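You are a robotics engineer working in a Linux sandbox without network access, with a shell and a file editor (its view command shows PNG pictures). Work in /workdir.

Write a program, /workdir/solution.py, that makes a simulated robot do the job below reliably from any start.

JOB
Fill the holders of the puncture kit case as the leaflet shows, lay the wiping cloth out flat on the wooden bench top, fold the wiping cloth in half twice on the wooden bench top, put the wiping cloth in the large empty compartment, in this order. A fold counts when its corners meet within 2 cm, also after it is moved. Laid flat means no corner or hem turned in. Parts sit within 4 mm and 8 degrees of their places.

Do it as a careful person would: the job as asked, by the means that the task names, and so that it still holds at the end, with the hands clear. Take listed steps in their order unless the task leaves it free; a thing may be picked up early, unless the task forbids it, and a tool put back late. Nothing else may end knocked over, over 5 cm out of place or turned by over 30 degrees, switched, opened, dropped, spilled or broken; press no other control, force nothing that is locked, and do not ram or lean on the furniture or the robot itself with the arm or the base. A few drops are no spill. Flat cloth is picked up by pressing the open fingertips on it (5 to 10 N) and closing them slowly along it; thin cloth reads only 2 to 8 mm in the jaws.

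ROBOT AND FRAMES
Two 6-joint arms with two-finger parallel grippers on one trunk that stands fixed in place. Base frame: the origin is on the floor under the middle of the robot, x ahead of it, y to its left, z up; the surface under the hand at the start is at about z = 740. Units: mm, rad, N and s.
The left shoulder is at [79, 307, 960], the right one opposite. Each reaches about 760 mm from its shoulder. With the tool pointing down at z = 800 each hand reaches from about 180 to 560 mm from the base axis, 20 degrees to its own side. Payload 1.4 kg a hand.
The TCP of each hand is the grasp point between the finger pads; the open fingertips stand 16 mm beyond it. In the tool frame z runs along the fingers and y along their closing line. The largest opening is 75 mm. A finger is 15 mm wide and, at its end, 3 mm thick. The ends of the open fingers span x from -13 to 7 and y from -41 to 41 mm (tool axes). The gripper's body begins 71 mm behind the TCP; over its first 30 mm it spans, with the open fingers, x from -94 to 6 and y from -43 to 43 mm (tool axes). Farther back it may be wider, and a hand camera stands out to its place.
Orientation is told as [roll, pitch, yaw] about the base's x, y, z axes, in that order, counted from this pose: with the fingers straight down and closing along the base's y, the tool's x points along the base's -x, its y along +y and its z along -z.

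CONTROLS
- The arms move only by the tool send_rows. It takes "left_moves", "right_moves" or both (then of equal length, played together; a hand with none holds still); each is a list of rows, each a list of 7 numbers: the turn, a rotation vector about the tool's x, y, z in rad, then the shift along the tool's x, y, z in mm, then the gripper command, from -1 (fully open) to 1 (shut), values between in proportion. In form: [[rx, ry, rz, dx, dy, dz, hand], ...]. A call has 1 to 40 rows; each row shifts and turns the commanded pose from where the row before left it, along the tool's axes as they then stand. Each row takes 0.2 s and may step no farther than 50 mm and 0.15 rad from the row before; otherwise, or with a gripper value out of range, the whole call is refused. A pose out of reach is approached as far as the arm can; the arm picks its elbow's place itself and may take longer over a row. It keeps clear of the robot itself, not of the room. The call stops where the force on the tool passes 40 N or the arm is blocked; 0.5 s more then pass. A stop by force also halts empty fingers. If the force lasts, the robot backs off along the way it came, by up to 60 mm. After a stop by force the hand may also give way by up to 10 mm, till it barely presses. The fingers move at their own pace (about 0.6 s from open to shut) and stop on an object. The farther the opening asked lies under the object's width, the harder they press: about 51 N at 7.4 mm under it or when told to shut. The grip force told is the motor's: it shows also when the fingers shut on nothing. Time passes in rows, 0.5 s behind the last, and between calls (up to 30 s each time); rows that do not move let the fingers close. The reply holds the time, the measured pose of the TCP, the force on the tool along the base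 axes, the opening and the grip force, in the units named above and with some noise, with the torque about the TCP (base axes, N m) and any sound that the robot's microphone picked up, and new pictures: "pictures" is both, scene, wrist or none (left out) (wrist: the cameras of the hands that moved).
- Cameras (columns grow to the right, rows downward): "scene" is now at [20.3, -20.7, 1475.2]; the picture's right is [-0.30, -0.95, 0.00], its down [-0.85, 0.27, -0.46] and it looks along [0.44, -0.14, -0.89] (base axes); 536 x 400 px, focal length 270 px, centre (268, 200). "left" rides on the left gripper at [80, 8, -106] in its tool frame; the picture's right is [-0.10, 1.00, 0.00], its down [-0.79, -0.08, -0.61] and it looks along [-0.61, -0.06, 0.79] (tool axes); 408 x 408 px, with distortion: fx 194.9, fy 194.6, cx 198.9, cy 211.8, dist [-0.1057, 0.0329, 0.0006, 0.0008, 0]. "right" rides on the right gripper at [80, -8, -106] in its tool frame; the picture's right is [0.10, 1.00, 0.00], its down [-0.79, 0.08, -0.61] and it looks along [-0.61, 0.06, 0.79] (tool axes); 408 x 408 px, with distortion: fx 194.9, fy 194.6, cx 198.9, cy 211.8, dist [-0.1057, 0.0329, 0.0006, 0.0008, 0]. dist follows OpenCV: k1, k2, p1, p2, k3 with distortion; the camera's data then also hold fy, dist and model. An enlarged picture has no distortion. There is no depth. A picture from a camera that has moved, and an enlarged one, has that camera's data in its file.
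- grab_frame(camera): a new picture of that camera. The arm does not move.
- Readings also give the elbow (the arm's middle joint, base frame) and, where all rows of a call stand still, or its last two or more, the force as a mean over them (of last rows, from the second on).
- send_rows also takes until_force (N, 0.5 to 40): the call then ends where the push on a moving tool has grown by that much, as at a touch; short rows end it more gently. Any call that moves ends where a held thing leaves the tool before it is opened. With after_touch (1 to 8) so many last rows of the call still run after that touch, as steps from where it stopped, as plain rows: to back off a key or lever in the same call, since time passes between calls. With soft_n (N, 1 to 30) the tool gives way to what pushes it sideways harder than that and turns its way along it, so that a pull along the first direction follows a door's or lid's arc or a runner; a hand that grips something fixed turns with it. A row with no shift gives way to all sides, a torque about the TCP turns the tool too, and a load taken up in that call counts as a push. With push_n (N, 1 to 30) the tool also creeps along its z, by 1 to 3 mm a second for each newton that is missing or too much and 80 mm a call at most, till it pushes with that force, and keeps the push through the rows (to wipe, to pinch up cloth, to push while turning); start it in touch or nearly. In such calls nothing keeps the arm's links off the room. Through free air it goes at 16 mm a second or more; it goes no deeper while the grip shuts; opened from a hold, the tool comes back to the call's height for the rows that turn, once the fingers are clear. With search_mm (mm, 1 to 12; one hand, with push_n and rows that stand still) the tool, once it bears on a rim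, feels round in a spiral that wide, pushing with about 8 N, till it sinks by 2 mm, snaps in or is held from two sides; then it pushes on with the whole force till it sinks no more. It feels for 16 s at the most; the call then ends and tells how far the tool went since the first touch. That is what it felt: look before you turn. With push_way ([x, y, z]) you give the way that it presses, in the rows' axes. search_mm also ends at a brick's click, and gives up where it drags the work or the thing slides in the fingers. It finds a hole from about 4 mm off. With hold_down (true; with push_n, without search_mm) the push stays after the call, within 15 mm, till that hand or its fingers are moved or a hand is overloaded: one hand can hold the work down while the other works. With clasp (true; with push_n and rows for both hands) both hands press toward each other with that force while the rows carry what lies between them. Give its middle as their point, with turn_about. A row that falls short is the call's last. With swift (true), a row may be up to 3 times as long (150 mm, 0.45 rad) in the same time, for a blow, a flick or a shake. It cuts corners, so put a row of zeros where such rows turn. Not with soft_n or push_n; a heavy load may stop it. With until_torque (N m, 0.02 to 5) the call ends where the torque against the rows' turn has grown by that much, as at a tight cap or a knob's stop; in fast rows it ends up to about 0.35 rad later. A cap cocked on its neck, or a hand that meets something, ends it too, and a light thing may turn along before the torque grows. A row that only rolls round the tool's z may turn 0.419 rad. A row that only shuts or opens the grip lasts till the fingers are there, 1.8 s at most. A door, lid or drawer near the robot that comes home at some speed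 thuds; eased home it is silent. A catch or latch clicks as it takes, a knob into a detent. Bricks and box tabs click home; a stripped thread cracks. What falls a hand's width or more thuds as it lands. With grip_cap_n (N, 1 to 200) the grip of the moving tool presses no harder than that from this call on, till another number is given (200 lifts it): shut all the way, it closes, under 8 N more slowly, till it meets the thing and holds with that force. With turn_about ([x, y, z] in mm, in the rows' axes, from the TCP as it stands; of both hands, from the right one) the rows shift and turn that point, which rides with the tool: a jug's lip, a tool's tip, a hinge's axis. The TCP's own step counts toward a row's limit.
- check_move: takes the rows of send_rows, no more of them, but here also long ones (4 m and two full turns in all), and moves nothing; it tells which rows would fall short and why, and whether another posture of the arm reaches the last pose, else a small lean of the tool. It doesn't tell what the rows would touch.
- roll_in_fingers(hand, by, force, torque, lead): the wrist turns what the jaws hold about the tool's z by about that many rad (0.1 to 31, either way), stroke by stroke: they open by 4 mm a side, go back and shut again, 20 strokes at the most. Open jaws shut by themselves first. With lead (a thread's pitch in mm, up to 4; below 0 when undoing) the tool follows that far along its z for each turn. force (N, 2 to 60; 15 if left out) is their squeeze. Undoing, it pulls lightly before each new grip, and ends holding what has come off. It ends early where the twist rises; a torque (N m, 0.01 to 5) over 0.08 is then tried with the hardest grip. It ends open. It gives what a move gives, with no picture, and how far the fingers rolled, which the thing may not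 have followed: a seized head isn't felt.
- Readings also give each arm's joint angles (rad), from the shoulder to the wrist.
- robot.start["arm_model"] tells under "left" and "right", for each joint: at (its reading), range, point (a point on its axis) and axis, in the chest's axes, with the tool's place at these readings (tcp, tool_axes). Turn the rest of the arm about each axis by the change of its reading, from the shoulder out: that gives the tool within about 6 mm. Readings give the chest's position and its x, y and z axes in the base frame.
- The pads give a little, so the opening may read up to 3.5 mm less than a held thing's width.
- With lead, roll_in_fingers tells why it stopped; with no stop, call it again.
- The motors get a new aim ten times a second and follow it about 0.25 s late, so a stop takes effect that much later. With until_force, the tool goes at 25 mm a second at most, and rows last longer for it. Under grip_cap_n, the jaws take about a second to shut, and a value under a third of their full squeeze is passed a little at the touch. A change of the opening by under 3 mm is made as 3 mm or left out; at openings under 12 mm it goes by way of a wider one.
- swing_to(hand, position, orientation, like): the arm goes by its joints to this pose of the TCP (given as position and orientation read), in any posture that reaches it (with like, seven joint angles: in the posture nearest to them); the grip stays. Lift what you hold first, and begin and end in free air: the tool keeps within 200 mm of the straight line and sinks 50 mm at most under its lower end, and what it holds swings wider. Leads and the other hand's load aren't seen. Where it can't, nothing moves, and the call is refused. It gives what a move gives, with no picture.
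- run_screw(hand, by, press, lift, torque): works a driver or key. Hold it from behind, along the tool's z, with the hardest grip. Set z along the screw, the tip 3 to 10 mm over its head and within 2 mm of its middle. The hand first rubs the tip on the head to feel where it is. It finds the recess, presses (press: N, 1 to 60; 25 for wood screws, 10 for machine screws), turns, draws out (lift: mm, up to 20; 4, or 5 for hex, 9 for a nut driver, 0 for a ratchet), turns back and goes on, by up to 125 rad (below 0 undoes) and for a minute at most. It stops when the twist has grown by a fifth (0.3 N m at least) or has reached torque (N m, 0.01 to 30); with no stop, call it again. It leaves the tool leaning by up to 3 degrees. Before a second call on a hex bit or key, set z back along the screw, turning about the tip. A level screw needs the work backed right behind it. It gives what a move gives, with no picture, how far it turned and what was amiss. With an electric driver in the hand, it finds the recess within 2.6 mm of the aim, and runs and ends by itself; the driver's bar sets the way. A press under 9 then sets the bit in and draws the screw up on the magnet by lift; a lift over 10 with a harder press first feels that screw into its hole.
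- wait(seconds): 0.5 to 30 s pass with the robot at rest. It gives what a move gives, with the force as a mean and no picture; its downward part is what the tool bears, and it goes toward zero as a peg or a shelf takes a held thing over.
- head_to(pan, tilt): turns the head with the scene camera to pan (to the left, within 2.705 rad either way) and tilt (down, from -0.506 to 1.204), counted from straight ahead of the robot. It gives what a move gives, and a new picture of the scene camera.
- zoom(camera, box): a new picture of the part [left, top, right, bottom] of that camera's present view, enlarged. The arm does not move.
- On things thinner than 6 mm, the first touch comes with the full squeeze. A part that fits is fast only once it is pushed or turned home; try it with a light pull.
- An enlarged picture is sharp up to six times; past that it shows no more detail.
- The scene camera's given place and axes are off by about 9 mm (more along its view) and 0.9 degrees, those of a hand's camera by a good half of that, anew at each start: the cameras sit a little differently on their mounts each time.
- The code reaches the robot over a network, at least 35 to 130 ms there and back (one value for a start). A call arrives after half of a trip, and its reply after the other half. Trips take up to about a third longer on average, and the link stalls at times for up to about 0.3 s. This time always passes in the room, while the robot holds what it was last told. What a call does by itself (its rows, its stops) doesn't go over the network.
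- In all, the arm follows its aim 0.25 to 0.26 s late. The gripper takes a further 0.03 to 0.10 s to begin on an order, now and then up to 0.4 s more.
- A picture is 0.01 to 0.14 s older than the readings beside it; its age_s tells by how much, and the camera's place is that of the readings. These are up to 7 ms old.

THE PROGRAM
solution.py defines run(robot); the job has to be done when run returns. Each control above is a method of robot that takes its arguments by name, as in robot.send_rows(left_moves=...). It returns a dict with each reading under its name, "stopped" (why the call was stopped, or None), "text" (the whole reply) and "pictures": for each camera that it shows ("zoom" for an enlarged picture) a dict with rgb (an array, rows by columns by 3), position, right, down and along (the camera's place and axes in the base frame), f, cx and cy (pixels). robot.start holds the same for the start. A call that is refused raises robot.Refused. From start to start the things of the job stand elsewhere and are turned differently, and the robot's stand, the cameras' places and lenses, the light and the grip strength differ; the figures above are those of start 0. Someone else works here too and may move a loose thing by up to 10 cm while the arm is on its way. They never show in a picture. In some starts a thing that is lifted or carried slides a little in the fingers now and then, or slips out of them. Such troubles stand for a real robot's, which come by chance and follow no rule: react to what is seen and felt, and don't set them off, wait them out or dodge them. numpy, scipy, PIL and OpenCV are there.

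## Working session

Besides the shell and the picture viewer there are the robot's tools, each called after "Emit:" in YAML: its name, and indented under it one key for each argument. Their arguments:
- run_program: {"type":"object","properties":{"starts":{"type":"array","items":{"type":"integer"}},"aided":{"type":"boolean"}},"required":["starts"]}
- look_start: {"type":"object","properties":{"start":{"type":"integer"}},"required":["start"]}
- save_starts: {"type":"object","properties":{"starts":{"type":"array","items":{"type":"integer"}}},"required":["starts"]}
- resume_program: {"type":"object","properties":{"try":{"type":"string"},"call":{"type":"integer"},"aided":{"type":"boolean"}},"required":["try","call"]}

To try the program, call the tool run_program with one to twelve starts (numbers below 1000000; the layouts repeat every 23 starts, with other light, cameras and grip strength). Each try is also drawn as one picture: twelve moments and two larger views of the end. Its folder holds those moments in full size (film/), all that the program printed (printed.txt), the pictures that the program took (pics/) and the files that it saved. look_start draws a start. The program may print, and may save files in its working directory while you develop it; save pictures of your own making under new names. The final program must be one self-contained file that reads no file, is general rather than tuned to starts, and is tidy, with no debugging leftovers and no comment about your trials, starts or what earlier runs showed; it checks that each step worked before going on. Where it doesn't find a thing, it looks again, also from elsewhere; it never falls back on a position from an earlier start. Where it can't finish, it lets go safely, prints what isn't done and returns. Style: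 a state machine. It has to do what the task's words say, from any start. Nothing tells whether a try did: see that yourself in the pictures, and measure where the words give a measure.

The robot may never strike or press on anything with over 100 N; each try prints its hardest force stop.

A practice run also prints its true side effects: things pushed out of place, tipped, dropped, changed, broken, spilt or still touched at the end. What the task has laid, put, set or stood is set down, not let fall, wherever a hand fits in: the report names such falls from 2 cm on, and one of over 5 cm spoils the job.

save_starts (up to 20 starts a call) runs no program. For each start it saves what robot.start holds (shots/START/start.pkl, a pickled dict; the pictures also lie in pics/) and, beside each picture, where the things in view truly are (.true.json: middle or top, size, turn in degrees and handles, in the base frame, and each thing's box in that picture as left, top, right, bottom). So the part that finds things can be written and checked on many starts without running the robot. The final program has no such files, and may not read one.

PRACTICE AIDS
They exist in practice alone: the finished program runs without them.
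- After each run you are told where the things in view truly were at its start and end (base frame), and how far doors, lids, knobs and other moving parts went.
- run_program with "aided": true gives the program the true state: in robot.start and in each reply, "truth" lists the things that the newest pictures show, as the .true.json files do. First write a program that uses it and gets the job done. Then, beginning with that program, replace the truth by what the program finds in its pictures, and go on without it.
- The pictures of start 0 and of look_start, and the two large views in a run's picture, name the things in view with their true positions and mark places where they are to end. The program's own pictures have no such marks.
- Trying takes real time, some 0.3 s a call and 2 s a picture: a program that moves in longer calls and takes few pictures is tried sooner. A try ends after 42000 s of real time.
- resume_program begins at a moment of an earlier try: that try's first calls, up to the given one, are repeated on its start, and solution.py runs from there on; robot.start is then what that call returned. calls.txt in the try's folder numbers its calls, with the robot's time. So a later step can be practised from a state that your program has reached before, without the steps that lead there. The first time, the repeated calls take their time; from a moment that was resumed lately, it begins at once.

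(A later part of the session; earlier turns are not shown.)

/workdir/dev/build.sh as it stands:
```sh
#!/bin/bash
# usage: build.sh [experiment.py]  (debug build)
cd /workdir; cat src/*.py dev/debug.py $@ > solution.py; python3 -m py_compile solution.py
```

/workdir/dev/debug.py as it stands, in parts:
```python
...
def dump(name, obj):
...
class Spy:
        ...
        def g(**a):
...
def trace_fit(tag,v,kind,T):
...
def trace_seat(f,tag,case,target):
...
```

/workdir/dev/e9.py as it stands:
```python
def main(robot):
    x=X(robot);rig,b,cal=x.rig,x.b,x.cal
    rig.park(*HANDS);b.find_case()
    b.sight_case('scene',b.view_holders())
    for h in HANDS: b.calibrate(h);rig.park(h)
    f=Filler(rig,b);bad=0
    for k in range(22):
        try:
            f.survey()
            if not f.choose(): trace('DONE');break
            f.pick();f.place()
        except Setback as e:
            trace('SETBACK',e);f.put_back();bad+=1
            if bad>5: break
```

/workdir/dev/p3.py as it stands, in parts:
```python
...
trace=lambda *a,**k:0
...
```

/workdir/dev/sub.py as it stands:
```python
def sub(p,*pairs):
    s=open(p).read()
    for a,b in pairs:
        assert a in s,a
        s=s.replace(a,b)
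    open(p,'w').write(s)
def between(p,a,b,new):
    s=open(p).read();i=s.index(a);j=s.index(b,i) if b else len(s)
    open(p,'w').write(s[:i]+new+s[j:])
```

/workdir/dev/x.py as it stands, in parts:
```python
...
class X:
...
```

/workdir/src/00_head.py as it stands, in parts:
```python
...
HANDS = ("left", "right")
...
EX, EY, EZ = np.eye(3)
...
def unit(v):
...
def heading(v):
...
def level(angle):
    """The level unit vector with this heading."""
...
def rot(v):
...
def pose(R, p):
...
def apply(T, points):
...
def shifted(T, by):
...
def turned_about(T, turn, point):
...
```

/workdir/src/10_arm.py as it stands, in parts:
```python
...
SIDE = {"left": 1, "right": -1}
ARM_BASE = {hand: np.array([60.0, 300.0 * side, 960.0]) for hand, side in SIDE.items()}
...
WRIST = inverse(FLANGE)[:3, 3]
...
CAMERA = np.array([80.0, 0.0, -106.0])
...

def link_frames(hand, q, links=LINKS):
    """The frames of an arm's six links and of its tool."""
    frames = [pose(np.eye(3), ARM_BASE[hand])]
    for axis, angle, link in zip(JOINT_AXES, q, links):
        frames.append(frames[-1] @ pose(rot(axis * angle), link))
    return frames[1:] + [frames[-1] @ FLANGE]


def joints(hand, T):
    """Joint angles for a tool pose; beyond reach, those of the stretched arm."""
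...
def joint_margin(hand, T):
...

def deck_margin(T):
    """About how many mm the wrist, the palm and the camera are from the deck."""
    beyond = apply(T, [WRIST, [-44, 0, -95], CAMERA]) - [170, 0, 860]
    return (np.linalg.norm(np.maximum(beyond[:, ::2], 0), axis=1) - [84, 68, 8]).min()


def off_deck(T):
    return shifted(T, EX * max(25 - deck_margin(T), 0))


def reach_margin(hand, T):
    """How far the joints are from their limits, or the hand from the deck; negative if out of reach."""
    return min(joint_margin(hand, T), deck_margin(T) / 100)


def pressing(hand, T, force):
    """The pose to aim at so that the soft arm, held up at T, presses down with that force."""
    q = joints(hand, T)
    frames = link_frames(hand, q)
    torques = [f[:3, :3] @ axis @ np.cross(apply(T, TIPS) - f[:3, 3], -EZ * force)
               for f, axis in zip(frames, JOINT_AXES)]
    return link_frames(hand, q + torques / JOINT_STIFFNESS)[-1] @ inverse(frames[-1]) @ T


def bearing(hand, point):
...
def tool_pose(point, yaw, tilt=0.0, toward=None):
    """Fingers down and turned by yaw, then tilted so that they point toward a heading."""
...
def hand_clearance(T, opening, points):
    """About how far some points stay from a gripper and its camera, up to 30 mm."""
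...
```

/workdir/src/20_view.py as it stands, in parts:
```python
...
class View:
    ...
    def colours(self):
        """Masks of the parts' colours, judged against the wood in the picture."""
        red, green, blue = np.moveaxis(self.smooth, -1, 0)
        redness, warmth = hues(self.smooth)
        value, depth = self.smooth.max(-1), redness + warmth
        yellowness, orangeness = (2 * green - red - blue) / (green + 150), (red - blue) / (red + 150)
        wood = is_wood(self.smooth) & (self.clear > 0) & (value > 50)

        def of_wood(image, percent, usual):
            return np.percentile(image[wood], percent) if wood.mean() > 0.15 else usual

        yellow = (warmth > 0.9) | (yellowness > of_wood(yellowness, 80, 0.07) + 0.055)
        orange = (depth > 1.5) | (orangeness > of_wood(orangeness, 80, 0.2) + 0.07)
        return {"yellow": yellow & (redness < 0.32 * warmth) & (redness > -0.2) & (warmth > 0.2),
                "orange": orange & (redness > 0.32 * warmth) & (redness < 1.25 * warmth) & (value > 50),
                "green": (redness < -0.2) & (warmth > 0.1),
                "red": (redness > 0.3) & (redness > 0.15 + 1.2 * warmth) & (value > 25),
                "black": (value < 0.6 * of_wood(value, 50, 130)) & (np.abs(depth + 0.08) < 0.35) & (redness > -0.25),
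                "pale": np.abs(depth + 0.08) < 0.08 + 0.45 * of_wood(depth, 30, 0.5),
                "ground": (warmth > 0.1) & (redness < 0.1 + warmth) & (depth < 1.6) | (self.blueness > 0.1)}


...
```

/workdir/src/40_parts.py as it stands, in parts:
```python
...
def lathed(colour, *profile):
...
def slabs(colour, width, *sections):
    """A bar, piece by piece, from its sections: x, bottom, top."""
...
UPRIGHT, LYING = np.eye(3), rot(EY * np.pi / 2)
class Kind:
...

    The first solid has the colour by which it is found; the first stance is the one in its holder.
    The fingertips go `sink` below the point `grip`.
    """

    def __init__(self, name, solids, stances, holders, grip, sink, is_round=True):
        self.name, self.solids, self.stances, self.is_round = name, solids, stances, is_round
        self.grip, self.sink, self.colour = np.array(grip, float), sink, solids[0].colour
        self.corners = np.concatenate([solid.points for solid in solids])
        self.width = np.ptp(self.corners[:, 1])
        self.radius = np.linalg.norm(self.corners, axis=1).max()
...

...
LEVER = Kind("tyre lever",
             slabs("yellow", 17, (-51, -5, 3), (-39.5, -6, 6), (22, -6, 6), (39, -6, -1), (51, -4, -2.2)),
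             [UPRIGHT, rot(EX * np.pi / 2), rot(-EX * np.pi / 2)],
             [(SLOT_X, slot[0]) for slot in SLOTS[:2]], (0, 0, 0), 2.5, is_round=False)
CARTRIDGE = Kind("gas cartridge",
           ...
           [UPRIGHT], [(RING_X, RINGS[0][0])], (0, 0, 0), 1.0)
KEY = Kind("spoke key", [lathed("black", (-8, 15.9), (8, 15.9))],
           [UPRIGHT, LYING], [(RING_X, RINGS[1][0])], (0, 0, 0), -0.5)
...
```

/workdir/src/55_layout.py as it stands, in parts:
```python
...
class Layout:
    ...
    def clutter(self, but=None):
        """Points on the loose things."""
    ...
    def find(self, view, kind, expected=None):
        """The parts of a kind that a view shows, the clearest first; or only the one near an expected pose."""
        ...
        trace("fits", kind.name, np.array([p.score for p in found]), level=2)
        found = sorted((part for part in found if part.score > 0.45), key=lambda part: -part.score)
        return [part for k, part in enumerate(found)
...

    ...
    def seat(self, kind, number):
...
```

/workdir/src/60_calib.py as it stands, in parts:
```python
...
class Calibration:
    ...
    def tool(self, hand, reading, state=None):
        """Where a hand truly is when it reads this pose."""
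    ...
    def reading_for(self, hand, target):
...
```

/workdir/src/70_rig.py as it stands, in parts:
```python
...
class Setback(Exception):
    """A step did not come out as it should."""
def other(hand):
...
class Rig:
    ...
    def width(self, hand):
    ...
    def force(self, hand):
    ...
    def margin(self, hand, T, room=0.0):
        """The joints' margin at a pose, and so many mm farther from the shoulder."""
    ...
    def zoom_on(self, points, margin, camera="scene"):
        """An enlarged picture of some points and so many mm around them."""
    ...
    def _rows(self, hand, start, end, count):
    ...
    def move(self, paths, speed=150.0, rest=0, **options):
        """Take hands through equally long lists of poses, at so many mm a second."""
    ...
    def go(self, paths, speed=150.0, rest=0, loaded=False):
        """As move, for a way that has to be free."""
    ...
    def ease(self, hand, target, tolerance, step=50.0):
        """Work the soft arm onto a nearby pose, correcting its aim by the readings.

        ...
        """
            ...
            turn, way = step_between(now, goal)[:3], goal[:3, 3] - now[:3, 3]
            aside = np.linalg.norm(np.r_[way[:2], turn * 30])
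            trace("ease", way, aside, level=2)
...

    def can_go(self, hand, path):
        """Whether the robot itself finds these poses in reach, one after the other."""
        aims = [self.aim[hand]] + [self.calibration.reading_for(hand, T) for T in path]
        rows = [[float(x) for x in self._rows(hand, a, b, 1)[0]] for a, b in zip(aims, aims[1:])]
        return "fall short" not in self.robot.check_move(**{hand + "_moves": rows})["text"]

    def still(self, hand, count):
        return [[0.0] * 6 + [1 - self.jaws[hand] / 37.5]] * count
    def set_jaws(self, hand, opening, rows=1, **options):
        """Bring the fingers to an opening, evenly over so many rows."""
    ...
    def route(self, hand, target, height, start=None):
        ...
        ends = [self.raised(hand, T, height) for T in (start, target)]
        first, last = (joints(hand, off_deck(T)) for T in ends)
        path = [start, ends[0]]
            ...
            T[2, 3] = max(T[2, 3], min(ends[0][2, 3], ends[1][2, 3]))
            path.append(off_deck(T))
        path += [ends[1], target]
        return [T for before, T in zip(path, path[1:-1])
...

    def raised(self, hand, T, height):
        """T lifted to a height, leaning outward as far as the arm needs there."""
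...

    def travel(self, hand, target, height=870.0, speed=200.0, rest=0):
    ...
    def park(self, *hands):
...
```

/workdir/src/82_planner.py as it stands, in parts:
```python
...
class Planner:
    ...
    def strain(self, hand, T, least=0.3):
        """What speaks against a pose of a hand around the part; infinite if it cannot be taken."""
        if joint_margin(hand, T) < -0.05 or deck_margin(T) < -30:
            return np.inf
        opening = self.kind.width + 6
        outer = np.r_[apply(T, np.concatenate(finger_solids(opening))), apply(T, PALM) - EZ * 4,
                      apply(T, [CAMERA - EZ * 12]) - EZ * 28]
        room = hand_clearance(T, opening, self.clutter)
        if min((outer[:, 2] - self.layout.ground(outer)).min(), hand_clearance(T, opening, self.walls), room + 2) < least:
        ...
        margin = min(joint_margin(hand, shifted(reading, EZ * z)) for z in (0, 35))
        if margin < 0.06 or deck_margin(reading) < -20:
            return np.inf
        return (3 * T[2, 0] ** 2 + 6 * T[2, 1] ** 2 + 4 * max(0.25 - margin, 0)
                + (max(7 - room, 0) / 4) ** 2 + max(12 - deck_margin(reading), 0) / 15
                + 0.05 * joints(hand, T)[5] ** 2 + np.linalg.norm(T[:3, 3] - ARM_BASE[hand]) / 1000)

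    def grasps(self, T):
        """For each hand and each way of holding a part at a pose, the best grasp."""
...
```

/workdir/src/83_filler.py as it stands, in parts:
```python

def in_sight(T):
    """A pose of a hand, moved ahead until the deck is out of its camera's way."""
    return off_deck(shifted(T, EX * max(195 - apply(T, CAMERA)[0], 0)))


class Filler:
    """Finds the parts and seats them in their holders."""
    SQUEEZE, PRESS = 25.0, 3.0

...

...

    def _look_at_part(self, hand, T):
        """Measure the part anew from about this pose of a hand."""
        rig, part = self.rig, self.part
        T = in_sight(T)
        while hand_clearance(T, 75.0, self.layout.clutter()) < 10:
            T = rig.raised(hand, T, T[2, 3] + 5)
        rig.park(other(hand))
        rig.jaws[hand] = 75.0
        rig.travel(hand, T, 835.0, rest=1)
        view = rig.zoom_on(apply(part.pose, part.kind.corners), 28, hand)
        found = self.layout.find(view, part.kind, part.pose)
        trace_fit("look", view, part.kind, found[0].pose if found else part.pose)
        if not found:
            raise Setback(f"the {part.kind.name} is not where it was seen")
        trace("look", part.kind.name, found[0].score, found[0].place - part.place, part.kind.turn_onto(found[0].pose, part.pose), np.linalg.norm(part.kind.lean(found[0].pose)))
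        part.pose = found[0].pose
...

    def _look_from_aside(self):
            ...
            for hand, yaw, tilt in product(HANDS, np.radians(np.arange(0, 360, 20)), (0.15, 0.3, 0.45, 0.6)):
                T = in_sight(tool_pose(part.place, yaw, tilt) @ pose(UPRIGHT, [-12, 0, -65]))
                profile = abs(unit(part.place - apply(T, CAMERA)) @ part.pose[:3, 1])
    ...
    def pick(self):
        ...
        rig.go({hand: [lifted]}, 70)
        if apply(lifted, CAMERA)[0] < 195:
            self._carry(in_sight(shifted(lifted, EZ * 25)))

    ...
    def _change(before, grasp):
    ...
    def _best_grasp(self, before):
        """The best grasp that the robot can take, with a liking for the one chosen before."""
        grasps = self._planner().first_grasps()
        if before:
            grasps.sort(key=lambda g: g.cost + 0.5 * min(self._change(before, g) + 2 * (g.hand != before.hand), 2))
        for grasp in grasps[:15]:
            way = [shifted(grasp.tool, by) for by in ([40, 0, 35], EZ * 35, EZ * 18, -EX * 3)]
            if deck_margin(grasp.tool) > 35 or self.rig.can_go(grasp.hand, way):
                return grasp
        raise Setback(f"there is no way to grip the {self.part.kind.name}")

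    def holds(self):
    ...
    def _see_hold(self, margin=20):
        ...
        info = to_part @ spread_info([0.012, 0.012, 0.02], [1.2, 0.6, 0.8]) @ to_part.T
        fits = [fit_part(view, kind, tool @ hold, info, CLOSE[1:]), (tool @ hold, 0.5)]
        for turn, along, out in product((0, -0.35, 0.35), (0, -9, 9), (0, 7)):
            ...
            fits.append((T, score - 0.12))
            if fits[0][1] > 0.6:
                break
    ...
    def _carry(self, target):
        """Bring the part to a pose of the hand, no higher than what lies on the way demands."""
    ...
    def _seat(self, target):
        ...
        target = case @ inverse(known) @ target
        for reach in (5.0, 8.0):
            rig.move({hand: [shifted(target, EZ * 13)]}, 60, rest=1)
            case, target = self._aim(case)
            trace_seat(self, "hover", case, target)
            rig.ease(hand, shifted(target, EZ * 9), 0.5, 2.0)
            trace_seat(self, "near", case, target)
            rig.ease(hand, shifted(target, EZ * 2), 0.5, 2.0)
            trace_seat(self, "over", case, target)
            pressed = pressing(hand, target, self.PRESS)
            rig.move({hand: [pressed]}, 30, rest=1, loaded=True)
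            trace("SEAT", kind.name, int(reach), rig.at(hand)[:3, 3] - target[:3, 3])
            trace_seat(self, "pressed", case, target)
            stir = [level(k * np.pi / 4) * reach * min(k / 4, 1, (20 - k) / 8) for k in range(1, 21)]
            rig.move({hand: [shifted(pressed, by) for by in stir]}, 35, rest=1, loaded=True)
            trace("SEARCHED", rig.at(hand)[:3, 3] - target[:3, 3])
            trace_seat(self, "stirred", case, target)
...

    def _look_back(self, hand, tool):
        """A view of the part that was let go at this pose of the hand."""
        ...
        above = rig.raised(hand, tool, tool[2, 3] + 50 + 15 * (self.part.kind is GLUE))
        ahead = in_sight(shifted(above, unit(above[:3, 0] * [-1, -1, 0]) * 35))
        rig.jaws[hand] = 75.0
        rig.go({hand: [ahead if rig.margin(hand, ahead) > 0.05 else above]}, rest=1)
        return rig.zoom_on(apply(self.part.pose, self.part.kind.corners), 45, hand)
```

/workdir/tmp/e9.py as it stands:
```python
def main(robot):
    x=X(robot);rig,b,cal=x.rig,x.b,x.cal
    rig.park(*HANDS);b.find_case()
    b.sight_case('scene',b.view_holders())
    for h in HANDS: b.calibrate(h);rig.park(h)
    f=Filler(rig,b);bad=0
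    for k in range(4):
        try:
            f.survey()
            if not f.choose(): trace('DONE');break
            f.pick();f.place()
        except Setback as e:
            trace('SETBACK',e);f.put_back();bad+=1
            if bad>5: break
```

View /workdir/tmp/m.png

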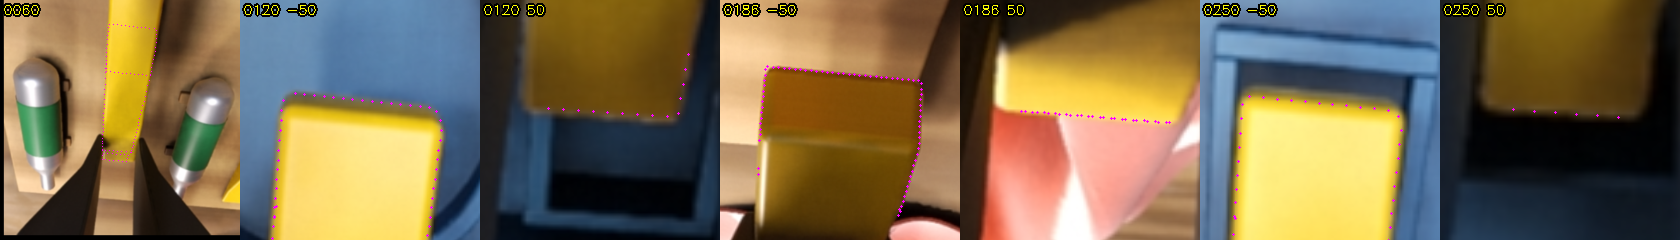

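```bash
cd /workdir && cat > dev/e10.py <<'E'
def main(robot):
    import re
    x=X(robot);rig=x.rig;rig.park(*HANDS);rng=np.random.default_rng(1);D=[]
    for h in HANDS:
        for jaw in (75.,25.):
            rig.jaws[h]=jaw;rig.travel(h,tool_pose([400,200*SIDE[h],900],0,0.1))
            for k in range(130):
                y=SIDE[h]*rng.uniform(-100,420);z=rng.choice([760,760,775,790,820,850,880]);p=np.array([380,y,z]);
                T=tool_pose(p,bearing(h,[250,y])+rng.uniform(-1.9,1.9),rng.uniform(-0.9,0.7))
                T=T@pose(rot(EX*rng.uniform(-0.2,0.2)),0)
                xs=[a for a in np.arange(420,100,-3.) if joint_margin(h,shifted(T,EX*(a-380)))>0.03 and -65<deck_margin(shifted(T,EX*(a-380)))<50][:39]
                if len(xs)<14: continue
                aims=[rig.aim[h]]+[shifted(T,EX*(a-380)) for a in xs]
                rows=[[float(v) for v in rig._rows(h,a,b,1)[0]] for a,b in zip(aims,aims[1:])]
                t=robot.check_move(**{h+'_moves':rows})['text']
                D.append((h,jaw,aims[1:],t))
            rig.park(h)
    dump('deck',D)
E
dev/build.sh dev/x.py dev/e10.py; grep -B6 "^\[104 " runs/030_start21/printed.txt | cut -c1-150 | head -7
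```

```text
  ~[100 148s] ease [ 0.   -0.32  1.07] 0.32
  ~[101 150s] lag right [-0.07 -0.04 -0.04 -0.2  -0.85  0.11] [-1.7 -2.7 -0.2] ['grip_cap_n'] None
[101 150s] gripped 16.9 17.0 [-0.3   0.31 -1.27]
  ~[102 151s] lag right [-0.25  0.28  0.2   3.42  1.12  4.65] [4.3 7.7 0.2] [] None
[103 151s] hold 0.93 0.93 [-0.74 -0.41 -0.7 ] 0.44 16.9
[103 151s] PLACE 2.61 []
[104 156s] NOTE send_rows {'right hand out of reach, approached as far as the arm can': "row 21 (row 21: the arm would meet the robot's body; short by
```

Emit:
run_program:
  starts: [21]
  aided: true

```text
start 21: the program ran to its end; ended at 92 s after 488 calls; force stops 0; side effects: none; picture: runs/032_start21/film.png
truly, at the start (base frame, mm): puncture kit case middle [356.0, -215.0, 751.0], turned -87.0 degrees; tyre lever middle [309.0, 179.0, 754.0], turned 17.0 degrees; tyre lever middle [309.0, 54.0, 755.0], turned -95.0 degrees; gas cartridge middle [313.0, 97.0, 760.0], turned -95.0 degrees; gas cartridge middle [338.0, 3.0, 760.0], turned -101.0 degrees; patch tin middle [177.0, 26.0, 760.0], turned -95.0 degrees; spoke key middle [198.0, 103.0, 757.0], turned 41.0 degrees; glue bottle middle [225.0, 152.0, 775.0], turned -173.0 degrees; wiping cloth middle [576.0, 206.0, 759.0], its own corners [[622.0, 229.0, 741.0], [639.0, 157.0, 741.0], [488.0, 156.0, 744.0], [541.0, 276.0, 692.0]], 26% lying open; wooden bench top top [540.0, -350.0, 740.0], turned -90.0 degrees; large empty compartment top [452.0, -210.0, 744.0], turned -87.0 degrees; puncture parts board middle [251.0, 80.0, 746.0], turned -95.0 degrees
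truly, at the end (base frame, mm): puncture kit case middle [356.0, -215.0, 751.0], turned -87.0 degrees; tyre lever middle [309.0, 179.0, 754.0], turned 17.0 degrees; tyre lever middle [309.0, 54.0, 755.0], turned -95.0 degrees; gas cartridge middle [313.0, 97.0, 760.0], turned -95.0 degrees; gas cartridge middle [338.0, 3.0, 760.0], turned -101.0 degrees; patch tin middle [177.0, 26.0, 760.0], turned -95.0 degrees; spoke key middle [198.0, 103.0, 757.0], turned 41.0 degrees; glue bottle middle [225.0, 152.0, 775.0], turned -173.0 degrees; wiping cloth middle [576.0, 206.0, 759.0], its own corners [[622.0, 229.0, 741.0], [639.0, 157.0, 741.0], [488.0, 156.0, 744.0], [541.0, 276.0, 692.0]], 26% lying open; wooden bench top top [540.0, -350.0, 740.0], turned -90.0 degrees; large empty compartment top [452.0, -210.0, 744.0], turned -87.0 degrees; puncture parts board middle [251.0, 80.0, 746.0], turned -95.0 degrees
```

```bash
cd /workdir && cat > tmp/q.py <<'E'
exec(open('/workdir/dev/lib.py').read())
import re,collections
D=pickle.load(open(glob.glob('runs/032*/*deck.pkl')[0],'rb'));print(len(D))
print([d[3][:300] for d in D if 'short' in d[3]][1])
print(collections.Counter(m for d in D for m in re.findall(r'row \d+: ([a-z\' ]+)',d[3])[:1]))
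E
python3 tmp/q.py
```

```text
475
left hand would fall short: row 15, 16, 17, 18, 19, 20, 21, 22, 23, 24, 25, 26, 27, 28, 29, 30, 31, 32, 33, 34, 35, 36 (row 15: the arm would meet the robot's body; short by 6.0 mm and 0.0 rad; no clear posture reaches the last pose from here)
Counter({"the arm would meet the robot's body": 438})
```

```bash
cd /workdir && cat > dev/deck.py <<'E'
exec(open('/workdir/dev/lib.py').read())
import re
from scipy.optimize import least_squares
D=pickle.load(open(glob.glob('runs/032*/*deck.pkl')[0],'rb'));B=[];H=[];J=[];first=0
for h,jaw,A,t in D:
    m=re.search(r'\(row (\d+): the arm would meet',t)
    if not m: continue
    k=int(m.group(1))
    if k==1: first+=1;continue
    B.append(shifted(A[k-1],EX*1.5));H.append(SIDE[h]);J.append(jaw)
B=np.array(B);H=np.array(H);J=np.array(J)
old=np.array([deck_margin(T) for T in B]);print(len(B),'first',first,'old',np.percentile(old,[0,5,25,50,75,95,100]))
def marg(p,full=False):
    S=p[1:].reshape(-1,4);P=np.einsum('nij,nkj->nki',B[:,:3,:3],S[None,:,:3]*np.c_[H*0+1,H if MIR else H*0+1,H*0+1][:,None])+B[:,None,:3,3]
    d=np.linalg.norm(np.maximum(P[...,::2]-[160,p[0]],0),axis=-1)-S[:,3]
    return d if full else d.min(1)
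rng=np.random.default_rng(0)
for MIR in (1,):
  for n in (3,4,5,6):
    best=None
    for it in range(25):
        S=np.array([[*WRIST,90],[-44,0,-95,75],[80,8,-106,25],[-44,0,-220,70],[-44,30,-90,60],[-44,-30,-90,60]][:n],float);S+=rng.normal(0,12,S.shape)
        r=least_squares(lambda p:np.r_[marg(p),(p[0]-860)*.3],np.r_[860,S.ravel()],loss='soft_l1',f_scale=2,max_nfev=60)
        if best is None or r.cost<best.cost: best=r
    print(n,int(best.cost),best.x.round().astype(int).tolist(),np.percentile(marg(best.x),[0,2,10,90,98,100]),np.bincount(marg(best.x,1).argmin(1)))
E
python3 dev/deck.py
```

```text
434 first 4 old [-58.68 -32.67 -10.73   1.22  12.88  35.01  48.87]
3 0 [860, -227, -462, 197, 0, 90, 165, 217, 0, 241, -18, -35, 0] [-0. -0. -0.  0.  0.  0.] [135 202  97]
4 47 [872, -55, 2, -130, 36, -25, 114, 45, 0, 566, 67, 279, 0, -3, -367, 62, 0] [-6.15 -0.   -0.    0.    0.   18.2 ] [  6 136  49 243]
5 0 [861, 47, 7, -173, 19, 6, 127, 34, 0, 235, -15, 23, 0, -76, -5, -192, 0, -99, -280, 90, 0] [-0.02 -0.   -0.   -0.   -0.    0.05] [  4 108 171   1 150]
6 0 [860, 46, 49, -143, 0, 31, -206, 69, 0, 208, 2, -46, 0, -25, -3, -235, 61, -25, 108, 50, 0, -182, 20, -51, 0] [-0. -0. -0.  0.  0.  0.] [  1 185 134   1  96  17]
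```

```bash
cd /workdir && python3 - <<'E'
s=open('dev/deck.py').read()
s=s[:s.index('def marg')]+'''
F=np.array([[f[:3,3] for f in link_frames(h,joints(h,T))[3:5]] for T,h in zip(B,np.where(H>0,'left','right'))])
def sd(P,p):
    q=P[...,::2]-[p[0],p[1]];return np.linalg.norm(np.maximum(q,0),axis=-1)+np.minimum(q.max(-1),0)
def marg(p,full=False):
    S=p[3:].reshape(-1,4);P=np.einsum('nij,nkj->nki',B[:,:3,:3],S[None,:,:3]*np.c_[H*0+1,H,H*0+1][:,None])+B[:,None,:3,3]
    d=np.c_[sd(P,p)-np.abs(S[:,3]),sd(F[:,0],p)-p[2]]
    return d if full else d.min(1)
rng=np.random.default_rng(0)
for n in (3,4,5,6):
    best=None
    for it in range(20):
        S=np.array([[*WRIST,70],[-44,0,-95,65],[80,8,-106,35],[-10,0,-20,40],[-44,30,-70,50],[-44,-30,-70,50]][:n],float);S+=rng.normal(0,12,S.shape)
        r=least_squares(lambda p:np.r_[marg(p),(p[1]-860)*.1,(p[0]-160)*.1],np.r_[160,860,70,S.ravel()],loss='soft_l1',f_scale=2,max_nfev=60)
        if best is None or r.cost<best.cost: best=r
    print(n,int(best.cost),best.x.round().astype(int).tolist(),np.percentile(marg(best.x),[0,2,10,90,98,100]),np.bincount(marg(best.x,1).argmin(1)))
e=marg(best.x)
for i in np.argsort(-abs(e))[:12]: print(int(e[i]),H[i],J[i],B[i][:3,3].astype(int),B[i][:3,2].round(1),B[i][:3,0].round(1),F[i,0].astype(int))
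'''
open('dev/deck.py','w').write(s)
E
python3 dev/deck.py
```

```text
434 first 4 old [-58.68 -32.67 -10.73   1.22  12.88  35.01  48.87]
3 5654 [180, 869, 66, -40, 0, -79, 44, -23, -2, -28, 25, 84, 9, -118, 0] [-40.07 -20.93 -13.38  13.2   18.86  23.59] [178 183  72   1]
4 5449 [181, 872, 63, -20, 49, -128, 16, -45, -6, -74, 35, 83, 9, -114, 0, -19, 0, -24, 19] [-40.23 -20.3  -13.15  12.52  20.02  28.05] [ 31 136  83 183   1]
5 5368 [154, 856, 70, -76, 14, -157, 33, -42, -3, -78, 65, 79, 8, -121, 27, -11, 26, -5, 24, -15, -20, -22, 34] [-39.86 -20.68 -13.58  12.    18.02  24.59] [  4 135  83 110 102]
6 5107 [172, 868, 67, -48, 0, -133, 31, -47, -12, -74, 39, 80, 9, -123, 8, -12, 15, -7, 12, -16, 50, -48, 0, -9, -28, -24, 8] [-39.61 -21.52 -14.1   11.57  16.06  36.46] [  3 107  76  95  58  93   2]
-39 -1 25.0 [ 241 -371  760] [ 0.3  0.3 -0.9] [-0.8 -0.4 -0.4] [ 209 -396 1000]
36 1 75.0 [256 409 760] [-0.2  0.2 -1. ] [ 0.6 -0.7 -0.3] [ 256  409 1005]
-35 -1 25.0 [ 133 -360  760] [-0.8 -0.2 -0.6] [-0.6 -0.   0.8] [ 344 -340  876]
-33 -1 75.0 [ 136 -414  760] [-0.6 -0.1 -0.8] [-0.8  0.1  0.6] [ 306 -418  928]
-24 -1 25.0 [ 190 -396  775] [-0.1  0.6 -0.8] [0.  0.8 0.6] [ 236 -561  946]
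23 -1 25.0 [ 223 -248  850] [ 0.5  0.3 -0.8] [-0.7 -0.4 -0.6] [ 137 -288 1074]
-22 1 25.0 [184 194 820] [-0.2 -0.8 -0.6] [-0.3 -0.6  0.8] [260 354 956]
-22 1 25.0 [196 349 790] [-0.1 -0.2 -1. ] [ 0.1 -1.   0.2] [ 218  436 1015]
-22 1 25.0 [202 274 775] [ 0.1  0.1 -1. ] [-0.   1.   0.1] [ 197  208 1008]
-21 -1 25.0 [ 196 -339  760] [-0. -0. -1.] [-0.1 -1.   0. ] [ 204 -291  999]
-21 -1 25.0 [ 190 -166  775] [-0.1  0.1 -1. ] [-0.  -1.  -0.1] [ 214 -146 1018]
-21 1 25.0 [214  99 775] [ 0.1  0.7 -0.7] [0.2 0.6 0.7] [ 214 -102  903]
```

```bash
cd /workdir && python3 - <<'E'
s=open('dev/deck.py').read()
s=s[:s.index('def marg')]+'''
def marg(p,full=False):
    S=p[3:].reshape(-1,4);out=[]
    for sg in(-1,1):
        Q=np.tile(S[None,:,:3],(len(B),1,1));Q[:,3:,1]+=J[:,None]/2;Q[...,1]*=sg
        out.append(sd(np.einsum('nij,nkj->nki',B[:,:3,:3],Q)+B[:,None,:3,3],p)-np.abs(S[:,3]))
    d=np.c_[np.min(out,0),sd(F[:,0],p)-p[2]]
    return d if full else d.min(1)
rng=np.random.default_rng(0)
for n in (4,5,6):
    best=None
    for it in range(16):
        S=np.array([[-44,0,-150,60],[-44,0,-95,55],[80,8,-106,25],[-10,0,-20,15],[-44,20,-70,20],[-60,20,-50,15]][:n],float);S+=rng.normal(0,10,S.shape)
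        r=least_squares(lambda p:np.r_[marg(p),(p[1]-860)*.1,(p[0]-160)*.3],np.r_[160,860,70,S.ravel()],loss='soft_l1',f_scale=2,max_nfev=60)
        if best is None or r.cost<best.cost: best=r
    print(n,int(best.cost),best.x.round().astype(int).tolist(),np.percentile(marg(best.x),[0,2,10,90,98,100]),np.bincount(marg(best.x,1).argmin(1)))
e=marg(best.x);Y=np.abs(np.array([apply(T,[-20,0,-50])[1] for T in B]))
for j in(25,75): print(j,[(int(np.median(e[m])),int(np.std(e[m]))) for y in range(0,480,60) for m in [(Y>y)&(Y<y+60)&(J==j)] if m.any()])
'''
open('dev/deck.py','w').write(s)
E
python3 dev/deck.py
```

```text
434 first 4 old [-58.68 -32.67 -10.73   1.22  12.88  35.01  48.87]
4 3250 [157, 859, 78, 3, 36, -80, 6, -89, -24, -65, 19, 73, 1, -127, 28, -19, -12, -35, 42] [-45.86 -14.63  -7.14   9.26  17.02  25.62] [ 12  53  86 281   2]
5 2648 [153, 856, 70, -68, -7, -150, 36, 8, -46, -73, 0, 73, 1, -126, 32, -15, -10, -29, 41, -84, 10, -64, 25] [-46.   -16.42  -7.49   6.59  11.7   23.29] [  9  15  89 237  84]
6 2095 [156, 862, 70, -57, 0, -151, 41, -32, 0, -63, 45, 82, -9, -130, 18, -6, -3, -5, -19, -2, 12, -57, 19, -86, 12, -66, 18] [-40.62 -15.44  -6.27   4.1    8.51  27.05] [  5  14  73 156 106  80]
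25 [(0, 3), (0, 4), (1, 5), (1, 7), (0, 7), (0, 9), (-1, 7), (0, 2)]
75 [(0, 3), (0, 5), (0, 3), (0, 4), (0, 4), (-1, 6), (0, 7), (-3, 5)]
```

```bash
cd /workdir && python3 - <<'E'
s=open('dev/deck.py').read()
s=s[:s.index('def sd')]+'''
def sd(P,p):
    q=np.stack([P[...,0]-p[0],np.maximum(P[...,2]-p[1],p[2]-P[...,2])],-1);return np.linalg.norm(np.maximum(q,0),axis=-1)+np.minimum(q.max(-1),0)
t=np.linspace(0,1,7)[:,None,None]
def marg(p,full=False):
    C=p[3:].reshape(-1,7);S=(C[:,:3]*t+C[:,3:6]*(1-t));out=[]
    for sg in(-1,1):
        Q=np.tile(S[None],(len(B),1,1,1));Q[:,:,NF:,1]+=J[:,None,None]/2;Q[...,1]*=sg
        out.append(sd(np.einsum('nij,ntkj->ntki',B[:,:3,:3],Q)+B[:,None,None,:3,3],p).min(1)-np.abs(C[:,6]))
    d=np.c_[np.min(out,0),sd(F[:,0],p)-75]
    return d if full else d.min(1)
rng=np.random.default_rng(0)
for NF,C0 in ((2,[[-44,0,-166,-44,0,-80,55],[40,0,-120,80,0,-120,30],[-5,5,0,-40,15,-65,35]]),(2,[[-44,0,-166,-44,0,-80,55],[40,0,-120,80,0,-120,30],[0,5,10,0,15,-65,20],[-10,5,10,-80,15,-65,20]])):
    best=None
    for it in range(10):
        S=np.array(C0,float);S+=rng.normal(0,8,S.shape);p0=np.r_[160,860,rng.uniform(760,840),S.ravel()]
        r=least_squares(lambda p:np.r_[marg(p),(p[1]-860)*.2,(p[0]-160)*.5,(p-p0)*.01],p0,loss='soft_l1',f_scale=2,max_nfev=50)
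        if best is None or r.cost<best.cost: best=r
    print(int(best.cost),best.x.round().astype(int).tolist(),np.percentile(marg(best.x),[0,2,10,90,98,100]),np.bincount(marg(best.x,1).argmin(1)))
'''
open('dev/deck.py','w').write(s)
E
time python3 dev/deck.py
```

```text
434 first 4 old [-58.68 -32.67 -10.73   1.22  12.88  35.01  48.87]
634 [304, 833, 977, 32, 72, -178, 9, 110, -41, 75, 41, -20, -141, 81, 61, -143, 73, 103, -113, -187, -88, 34, -128, -73] [-2.35 -2.13 -1.63  2.44  6.37 11.51] [243  71 119   1]
966 [162, 859, 792, -52, -20, -211, -79, 32, -87, 8, 49, 24, -102, 93, 14, -122, 5, 0, -3, 16, 1, 20, -60, 5, -11, -1, -13, -87, 15, -65, 10] [-35.9   -8.64  -2.7    2.41   4.27  31.14] [ 22  76 252  82   2]
real	1m59.254s
user	2m44.387s
sys	0m0.346s
```

```bash
cd /workdir && cat > tmp/s.py <<'E'
exec(open('dev/sub.py').read())
sub('src/10_arm.py',
('''def deck_margin(T):
    """About how many mm the wrist, the palm and the camera are from the deck."""
    beyond = apply(T, [WRIST, [-44, 0, -95], CAMERA]) - [170, 0, 860]
    return (np.linalg.norm(np.maximum(beyond[:, ::2], 0), axis=1) - [84, 68, 8]).min()
''','''def deck_margin(T, opening=75.0):
    """About how many mm a hand may come nearer to the deck."""
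    side = HAND_BALLS[:, :3] + HAND_BALLS[:, 4:] * EY * opening / 2
    x, _, z = apply(T, [side, side * [1, -1, 1]]).T
    beyond = np.array([x - 162, np.abs(z - 825.5) - 33.5])
    return (np.hypot(*np.maximum(beyond, 0)) + np.minimum(beyond.max(0), 0) - HAND_BALLS[:, 3:4]).min()
'''),
('''

def link_frames(''','''# One side of the wrist, the camera and a finger: middle, radius, whether it moves with the finger
HAND_BALLS = np.concatenate([np.linspace(*ends, 7) for ends in (
    ([-44, 0, -130, 40, 0], [-44, 0, -200, 50, 0]), ([-62, 0, -165, 8, 0], [-79, 32, -87, 8, 0]),
    ([49, 24, -102, 5, 0], [93, 14, -122, 5, 0]), ([0, -3, 16, 5, 1], [1, 20, -60, 5, 1]),
    ([-11, -1, -13, 10, 1], [-87, 15, -65, 10, 1]))])


def link_frames('''))
E
python3 tmp/s.py; python3 - <<'E'
s=open('dev/deck.py').read()
exec(s[:s.index('def sd')])
e=np.array([deck_margin(T,j) for T,j in zip(B,J)]);print(np.percentile(e,[0,2,10,50,90,98,100]))
for i in np.argsort(-abs(e))[:12]: print(int(e[i]),H[i],J[i],B[i][:3,3].astype(int),B[i][:3,2].round(1),B[i][:3,0].round(1),F[i].astype(int).ravel())
E
```

```text
434 first 4 old [-36.03 -22.81 -13.66  -2.16   0.59   2.99  21.19]
[-36.03 -12.26  -2.76   0.21   2.56   4.44  31.62]
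-36 -1 25.0 [ 241 -371  760] [ 0.3  0.3 -0.9] [-0.8 -0.4 -0.4] [ 209 -396 1000  218 -402  927]
31 -1 25.0 [ 223 -248  850] [ 0.5  0.3 -0.8] [-0.7 -0.4 -0.6] [ 137 -288 1074  175 -283 1011]
-24 1 75.0 [337  -8 775] [ 0.7  0.2 -0.7] [0.6 0.3 0.7] [192 -50 933 195 -56 859]
-16 1 25.0 [220 190 790] [ 0.3 -0.6 -0.8] [-0.3  0.7 -0.6] [ 155  265 1011  189  252  947]
16 -1 25.0 [ 205 -319  850] [ 0.4 -0.4 -0.8] [-0.6  0.6 -0.6] [ 135 -284 1080  162 -279 1011]
-15 1 25.0 [229 310 760] [ 0.2 -0.3 -0.9] [-0.5  0.8 -0.4] [ 207  323 1004  218  325  930]
-15 1 25.0 [214  99 775] [ 0.1  0.7 -0.7] [0.2 0.6 0.7] [ 214 -102  903  195  -52  851]
-13 -1 25.0 [ 235 -281  760] [ 0.2  0.3 -0.9] [-0.4 -0.8 -0.4] [ 197 -296 1001  216 -296  930]
-12 1 25.0 [262 108 760] [ 0.4 -0.4 -0.8] [-0.5  0.7 -0.5] [181 167 982 209 136 921]
-12 -1 25.0 [211 -32 760] [ 0.1 -0.6 -0.8] [ 0.1 -0.8  0.6] [210 149 917 195 106 859]
-12 1 75.0 [274  99 790] [ 0.5 -0.3 -0.8] [-0.6  0.6 -0.6] [ 195  156 1013  223  126  951]
-12 -1 75.0 [256 -87 775] [ 0.3  0.5 -0.8] [-0.6 -0.6 -0.6] [ 196 -177  993  229 -148  933]
```

```bash
cd /workdir && grep -n "pressing(" src/8[57]*.py | cut -c1-170; cat > tmp/s.py <<'E'
exec(open('dev/sub.py').read())
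sub('src/10_arm.py',
('''    return (np.hypot(*np.maximum(beyond, 0)) + np.minimum(beyond.max(0), 0) - HAND_BALLS[:, 3:4]).min()
''','''    gaps = np.hypot(*np.maximum(beyond, 0)) + np.minimum(beyond.max(0), 0) - HAND_BALLS[:, 3:4]
    return min(gaps.min(), np.linalg.norm((np.abs(apply(T, WRIST)) - ARM_BASE["left"])[:2]) - 115)
'''),
('may come nearer to the deck.','may come nearer to the deck and the arms\' bases on it.'),
('''def off_deck(T):
    return shifted(T, EX * max(25 - deck_margin(T), 0))
''','''def off_deck(T, opening=75.0, room=15.0):
    while deck_margin(T, opening) < room:
        T = shifted(T, EX * (room + 1 - deck_margin(T, opening)))
    return T
'''),
('''def pressing(hand, T, force):
    """The pose to aim at so that the soft arm, held up at T, presses down with that force."""''',
'''def pressing(hand, T, force, aside=0.0):
    """The pose to aim at so that the soft arm, held up at T, presses down with that force, and aside with another."""'''),
('f[:3, 3], -EZ * force)','f[:3, 3], aside - EZ * force)'))
sub('src/20_view.py',
('''        return {"yellow"''','''        black = (value < 0.6 * of_wood(value, 50, 130)) & (np.abs(depth + 0.08) < 0.35) & (redness > -0.25)
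        pale = np.abs(depth + 0.08) < 0.08 + 0.45 * of_wood(depth, 30, 0.5)
        return {"yellow"'''),
('''                "black": (value < 0.6 * of_wood(value, 50, 130)) & (np.abs(depth + 0.08) < 0.35) & (redness > -0.25),
                "pale": np.abs(depth + 0.08) < 0.08 + 0.45 * of_wood(depth, 30, 0.5),
''','''                "grey": black | pale,
                "pale": pale,
'''))
sub('src/40_parts.py',('lathed("black"','lathed("grey"'),
('(-51, -5, 3), (-39.5, -6, 6), (22, -6, 6), (39, -6, -1), (51, -4, -2.2)','(-52, -5, 3), (-40, -6, 6), (22, -6, 6), (39, -6, -1), (51, -4, -2.2)'),
('slabs("yellow", 17,','slabs("yellow", 17.3,'),
('''    The fingertips go `sink` below the point `grip`.
''','''    The fingertips go `sink` below the point `grip`. A fit that scores under `doubtful` is not believed.
'''),
('grip, sink, is_round=True):','grip, sink, doubtful=0.45, is_round=True):'),
('''        self.corners = np.conc''','''        self.doubtful = doubtful
        self.corners = np.conc'''),
('(0, 0, 0), 2.5, is_round=False)','(0, 0, 0), 2.5, doubtful=0.68, is_round=False)'))
sub('src/70_rig.py',
('''    def can_go(self, hand, path):
        """Whether the robot itself finds these poses in reach, one after the other."""
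        aims = [self.aim[hand]] + [self.calibration.reading_for(hand, T) for T in path]
        rows = [[float(x) for x in self._rows(hand, a, b, 1)[0]] for a, b in zip(aims, aims[1:])]
        return "fall short" not in self.robot.check_move(**{hand + "_moves": rows})["text"]

''',''),
('np.r_[way[:2], turn * 30]','np.r_[way[:2], turn * [25, 25, 50]]'),
('''            path.append(off_deck(T))
''','''            path.append(self.off_deck(hand, T))
'''),
('''    def raised(self''','''    def off_deck(self, hand, T, opening=75.0, room=15.0):
        """T moved ahead until the hand keeps that far from the deck."""
        reading = self.calibration.reading_for(hand, T)
        ahead = next(x for x in count(0, 3) if deck_margin(shifted(reading, EX * x), opening) >= room)
        return shifted(T, EX * ahead)

    def raised(self'''),
('joints(hand, off_deck(T))','joints(hand, self.off_deck(hand, T))'))
s=open('src/70_rig.py').read().replace('in count(0, 3)','in range(0, 900, 3)');open('src/70_rig.py','w').write(s)
s=open('src/10_arm.py').read();a=s.index('def off_deck');b=s.index('def reach_margin');open('src/10_arm.py','w').write(s[:a]+s[b:])
sub('src/82_planner.py',
('''        if joint_margin(hand, T) < -0.05 or deck_margin(T) < -30:
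            return np.inf
        opening = self.kind.width + 6
''','''        opening = self.kind.width + 6
        if joint_margin(hand, T) < -0.05 or deck_margin(T, opening) < 0:
            return np.inf
'''),
('''        if margin < 0.06 or deck_margin(reading) < -20:
''','''        to_deck = min(deck_margin(shifted(reading, EZ * z), opening + 8) for z in (0, 18, 35))
        if margin < 0.06 or to_deck < 5:
'''),
('max(12 - deck_margin(reading), 0) / 15','max(20 - to_deck, 0) / 15'))
sub('src/83_filler.py',
('''def in_sight(T):
    """A pose of a hand, moved ahead until the deck is out of its camera's way."""
    return off_deck(shifted(T, EX * max(195 - apply(T, CAMERA)[0], 0)))


''',''),
('''    def _look_at_part(''','''    def _in_sight(self, hand, T):
        """A pose of a hand, moved ahead until the deck is out of its camera's way."""
        return self.rig.off_deck(hand, shifted(T, EX * max(190 - apply(T, CAMERA)[0], 0)))

    def _look_at_part('''),
('''        T = in_sight(T)
        while hand_clearance(T, 75.0, self.layout.clutter()) < 10:
            T = rig.raised(hand, T, T[2, 3] + 5)
''','''        T = self._in_sight(hand, T)
        while hand_clearance(T, 75.0, self.layout.clutter()) < 10:
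            T = self._in_sight(hand, rig.raised(hand, T, T[2, 3] + 5))
'''),
('''        view = rig.zoom_on(apply(part.pose, part.kind.corners), 28, hand)
        found = self.layout.find(view, part.kind, part.pose)
        trace_fit("look", view, part.kind, found[0].pose if found else part.pose)
        if not found:
            raise Setback(f"the {part.kind.name} is not where it was seen")
''','''        view = rig.zoom_on(apply(part.pose, part.kind.corners), 28, hand)
        found = self.layout.find(view, part.kind, part.pose)
        trace_fit("look", view, part.kind, found[0].pose if found else part.pose)
        if not found or found[0].score < part.kind.doubtful or np.linalg.norm(found[0].place - part.place) > 20:
            raise Setback(f"the {part.kind.name} is not where it was seen")
'''),
('''T = in_sight(tool_pose(part.place, yaw, tilt) @ pose(UPRIGHT, [-12, 0, -65]))''','''T = self._in_sight(hand, tool_pose(part.place, yaw, tilt) @ pose(UPRIGHT, [-12, 0, -65]))'''),
('''        if apply(lifted, CAMERA)[0] < 195:
            self._carry(in_sight(shifted(lifted, EZ * 25)))''','''        if apply(lifted, CAMERA)[0] < 185:
            self._carry(self._in_sight(hand, shifted(lifted, EZ * 25)))'''),
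('''        if before:
            grasps.sort(key=lambda g: g.cost + 0.5 * min(self._change(before, g) + 2 * (g.hand != before.hand), 2))
        for grasp in grasps[:15]:
            way = [shifted(grasp.tool, by) for by in ([40, 0, 35], EZ * 35, EZ * 18, -EX * 3)]
            if deck_margin(grasp.tool) > 35 or self.rig.can_go(grasp.hand, way):
                return grasp
        raise Setback(f"there is no way to grip the {self.part.kind.name}")
''','''        if not grasps:
            raise Setback(f"there is no way to grip the {self.part.kind.name}")
        if before:
            grasps.sort(key=lambda g: g.cost + 0.5 * min(self._change(before, g) + 2 * (g.hand != before.hand), 2))
        return grasps[0]
'''),
('The best grasp that the robot can take, with','The best grasp, with'),
('(tool @ hold, 0.5)]','(tool @ hold, kind.doubtful + 0.05)]'),
('if fits[0][1] > 0.6:','if fits[0][1] > kind.doubtful + 0.12:'),
('''        ahead = in_sight(shifted(above, unit(above[:3, 0] * [-1, -1, 0]) * 35))
        rig.jaws[hand] = 75.0
        rig.go({hand: [ahead if rig.margin(hand, ahead) > 0.05 else above]}, rest=1)
''','''        ahead = self._in_sight(hand, shifted(above, unit(above[:3, 0] * [-1, -1, 0]) * 35))
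        rig.go({hand: [ahead if rig.margin(hand, ahead) > 0.05 else self._in_sight(hand, above)]})
        rig.set_jaws(hand, 75.0, 2)
'''),
('SQUEEZE, PRESS = 25.0, 3.0','SQUEEZE, PRESS = 25.0, 2.8'),
('''        for reach in (5.0, 8.0):''','''        for vigour in (2.4, 3.2):'''),
('''            trace_seat(self, "hover", case, target)
            rig.ease(hand, shifted(target, EZ * 9), 0.5, 2.0)
            trace_seat(self, "near", case, target)
            rig.ease(hand, shifted(target, EZ * 2), 0.5, 2.0)
            trace_seat(self, "over", case, target)
            pressed = pressing(hand, target, self.PRESS)
            rig.move({hand: [pressed]}, 30, rest=1, loaded=True)
            trace("SEAT", kind.name, int(reach), rig''','''            rig.ease(hand, shifted(target, EZ * 3), 0.5, 2.0)
            trace_seat(self, "over", case, target)
            rig.move({hand: [pressing(hand, target, self.PRESS)]}, 30, rest=1, loaded=True)
            trace("SEAT", kind.name, int(vigour), rig'''),
('''            stir = [level(k * np.pi / 4) * reach * min(k / 4, 1, (20 - k) / 8) for k in range(1, 21)]
            rig.move({hand: [shifted(pressed, by) for by in stir]}, 35, rest=1, loaded=True)
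''','''            self._jiggle(hand, target, vigour)
'''),
('''    def _look_back(''','''    def _jiggle(self, hand, tool, force):
        """Press the part down and work it to and fro, so that it slips off a holder's wall into its seat."""
        across = level(heading(tool[:3, 1]))
        path = []
        for step in range(1, 37):
            swell = force * min(0.6 + step / 40, 1, (36 - step) / 6)
            aside = swell * (np.cross(EZ, across) * np.sin(step * np.pi / 8) + 0.4 * across * np.sin(step * 1.3))
            T = turned_about(pressing(hand, tool, self.PRESS, aside), EZ * 0.015 * swell * np.sin(step), tool[:3, 3])
            path.append(self.rig.off_deck(hand, T, self.rig.width(hand), 5))
        self.rig.move({hand: path}, 60, rest=1, loaded=True)

    def _look_back('''))
sub('src/55_layout.py',('if part.score > 0.45)','if part.score > 0.42)'))
E
python3 tmp/s.py; python3 dev/p2.py | grep -v "^[0-9]* .s \['lever yaw -*17[0-9] tilt [0-9]*/0'\]$"; cat dev/p3.py
```

```text
src/85_clothhands.py:61:            rig.go({hand: [shifted(opened, EZ * 3), pressing(hand, opened, self.PRESS)]}, 70, loaded=True)
src/85_clothhands.py:62:            rig.work_jaws(hand, 0.0, pressing(hand, shut, self.PRESS))
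29 2s ['MISS ridge 498', 'FALSE ridge 0.60']
32 2s ['MISS ridge 507', 'e key yaw 0 tilt 0/29']
35 2s ['ottle yaw -179 tilt 90/90']
38 2s ['lever yaw -179 tilt 7/11']
39 2s ['lever yaw 176 tilt 8/46', 'FALSE e key 0.47']
44 2s ['MISS h tin 172', 'MISS e key 194']
tyre lever [0.54 1.73 7.8  0.67 0.94 0.98]
gas cartridge [0.27 2.12 4.53 0.57 0.64 0.74]
patch tin [0.18 1.56 3.38 0.77 0.91 0.94]
spoke key [0.49 2.24 4.56 0.61 0.68 0.77]
glue bottle [1.23 2.68 7.14 0.61 0.68 0.76]
exec(open('/workdir/dev/p1.py').read())
trace=lambda *a,**k:0
for s in map(int,sys.argv[1:]):
    S=survey(s);cal=Calibration({});cal.move_case(S['case']);lay=Layout(cal);t=S['get']('puncture parts board')[0]
    lay.board=S['off']@pose(rot(EZ*np.radians(t['yaw']+90)),t['centre']);lay.cloth=spot_cloth(S['scene'])
    rig=type('R',(),dict(calibration=cal))
    for v,t in S['parts']:
        k=KN[t['name']];st=LYING if t['tilt']==90 else k.stances[0]
        lay.parts.append(Part(k,S['off']@pose(rot(EZ*np.radians(t['yaw']+90+180*(t['tilt']>100)))@st,t['centre'])))
    o=[];t0=time.time()
    for i,p in enumerate(lay.parts):
        seat=lay.seat(p.kind,i%2 if i<4 else 0);P=Planner(rig,lay,p,seat);G=P.first_grasps()
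        o.append('%s%.1f/%.1f%s'%(G[0].hand[0],G[0].cost,-G[0].tool[2,0],'' if P.seating(G[0]).cost<4 else 'D') if G else 'NONE%d'%len(P.grasps(p.pose)));p.pose=seat
    print(s-23,*o,'%.0fs'%(time.time()-t0))
```

```bash
cd /workdir && sed -i 's/Planner(rig,lay,p,seat)/Planner(rig,lay,p,seat,False)/; s/+180\*(t\[.tilt.\]>100)//' dev/p3.py && (python3 dev/p3.py 24 25 32 33 & python3 dev/p3.py 43 44 41 26; wait); dev/build.sh dev/x.py dev/e9.py
```

```text
1 l4.3/-0.0D l4.3/-0.0D l1.5/-0.1 l1.5/-0.0 r1.9/-0.1 r1.8/-0.1 l1.3/-0.0 3s
2 l1.1/-0.0 l1.1/-0.0 l1.1/-0.0 r1.0/-0.0 l1.5/-0.2 l1.6/-0.2 l1.2/-0.1 2s
9 r1.1/-0.0 r1.0/-0.0 r2.2/0.4 r4.2/-0.0D r0.8/-0.1 r0.9/-0.0 l7.1/0.6D 6s
10 l4.4/-0.0D r2.0/-0.1 r1.9/-0.1 r2.3/-0.2 r1.3/-0.1 r1.3/-0.1 r1.7/-0.0 3s
20 l1.4/-0.0 r0.9/-0.0 r1.0/-0.0 r1.2/-0.1 r2.3/-0.1 r1.6/-0.3 r1.2/-0.1 2s
21 l2.3/-0.0 r1.0/-0.0 r1.0/-0.0 r0.9/-0.0 NONE0 r1.6/-0.3 r1.2/-0.2 5s
18 r5.4/0.4D r4.4/-0.0D r4.4/-0.0D r4.4/-0.0D r1.9/0.3 r2.0/0.3 l7.7/-0.6D 7s
3 l1.0/-0.0 l1.0/-0.0 l1.0/-0.0 l1.1/-0.0 l0.8/-0.0 l0.9/-0.0 l0.9/-0.0 3s
```

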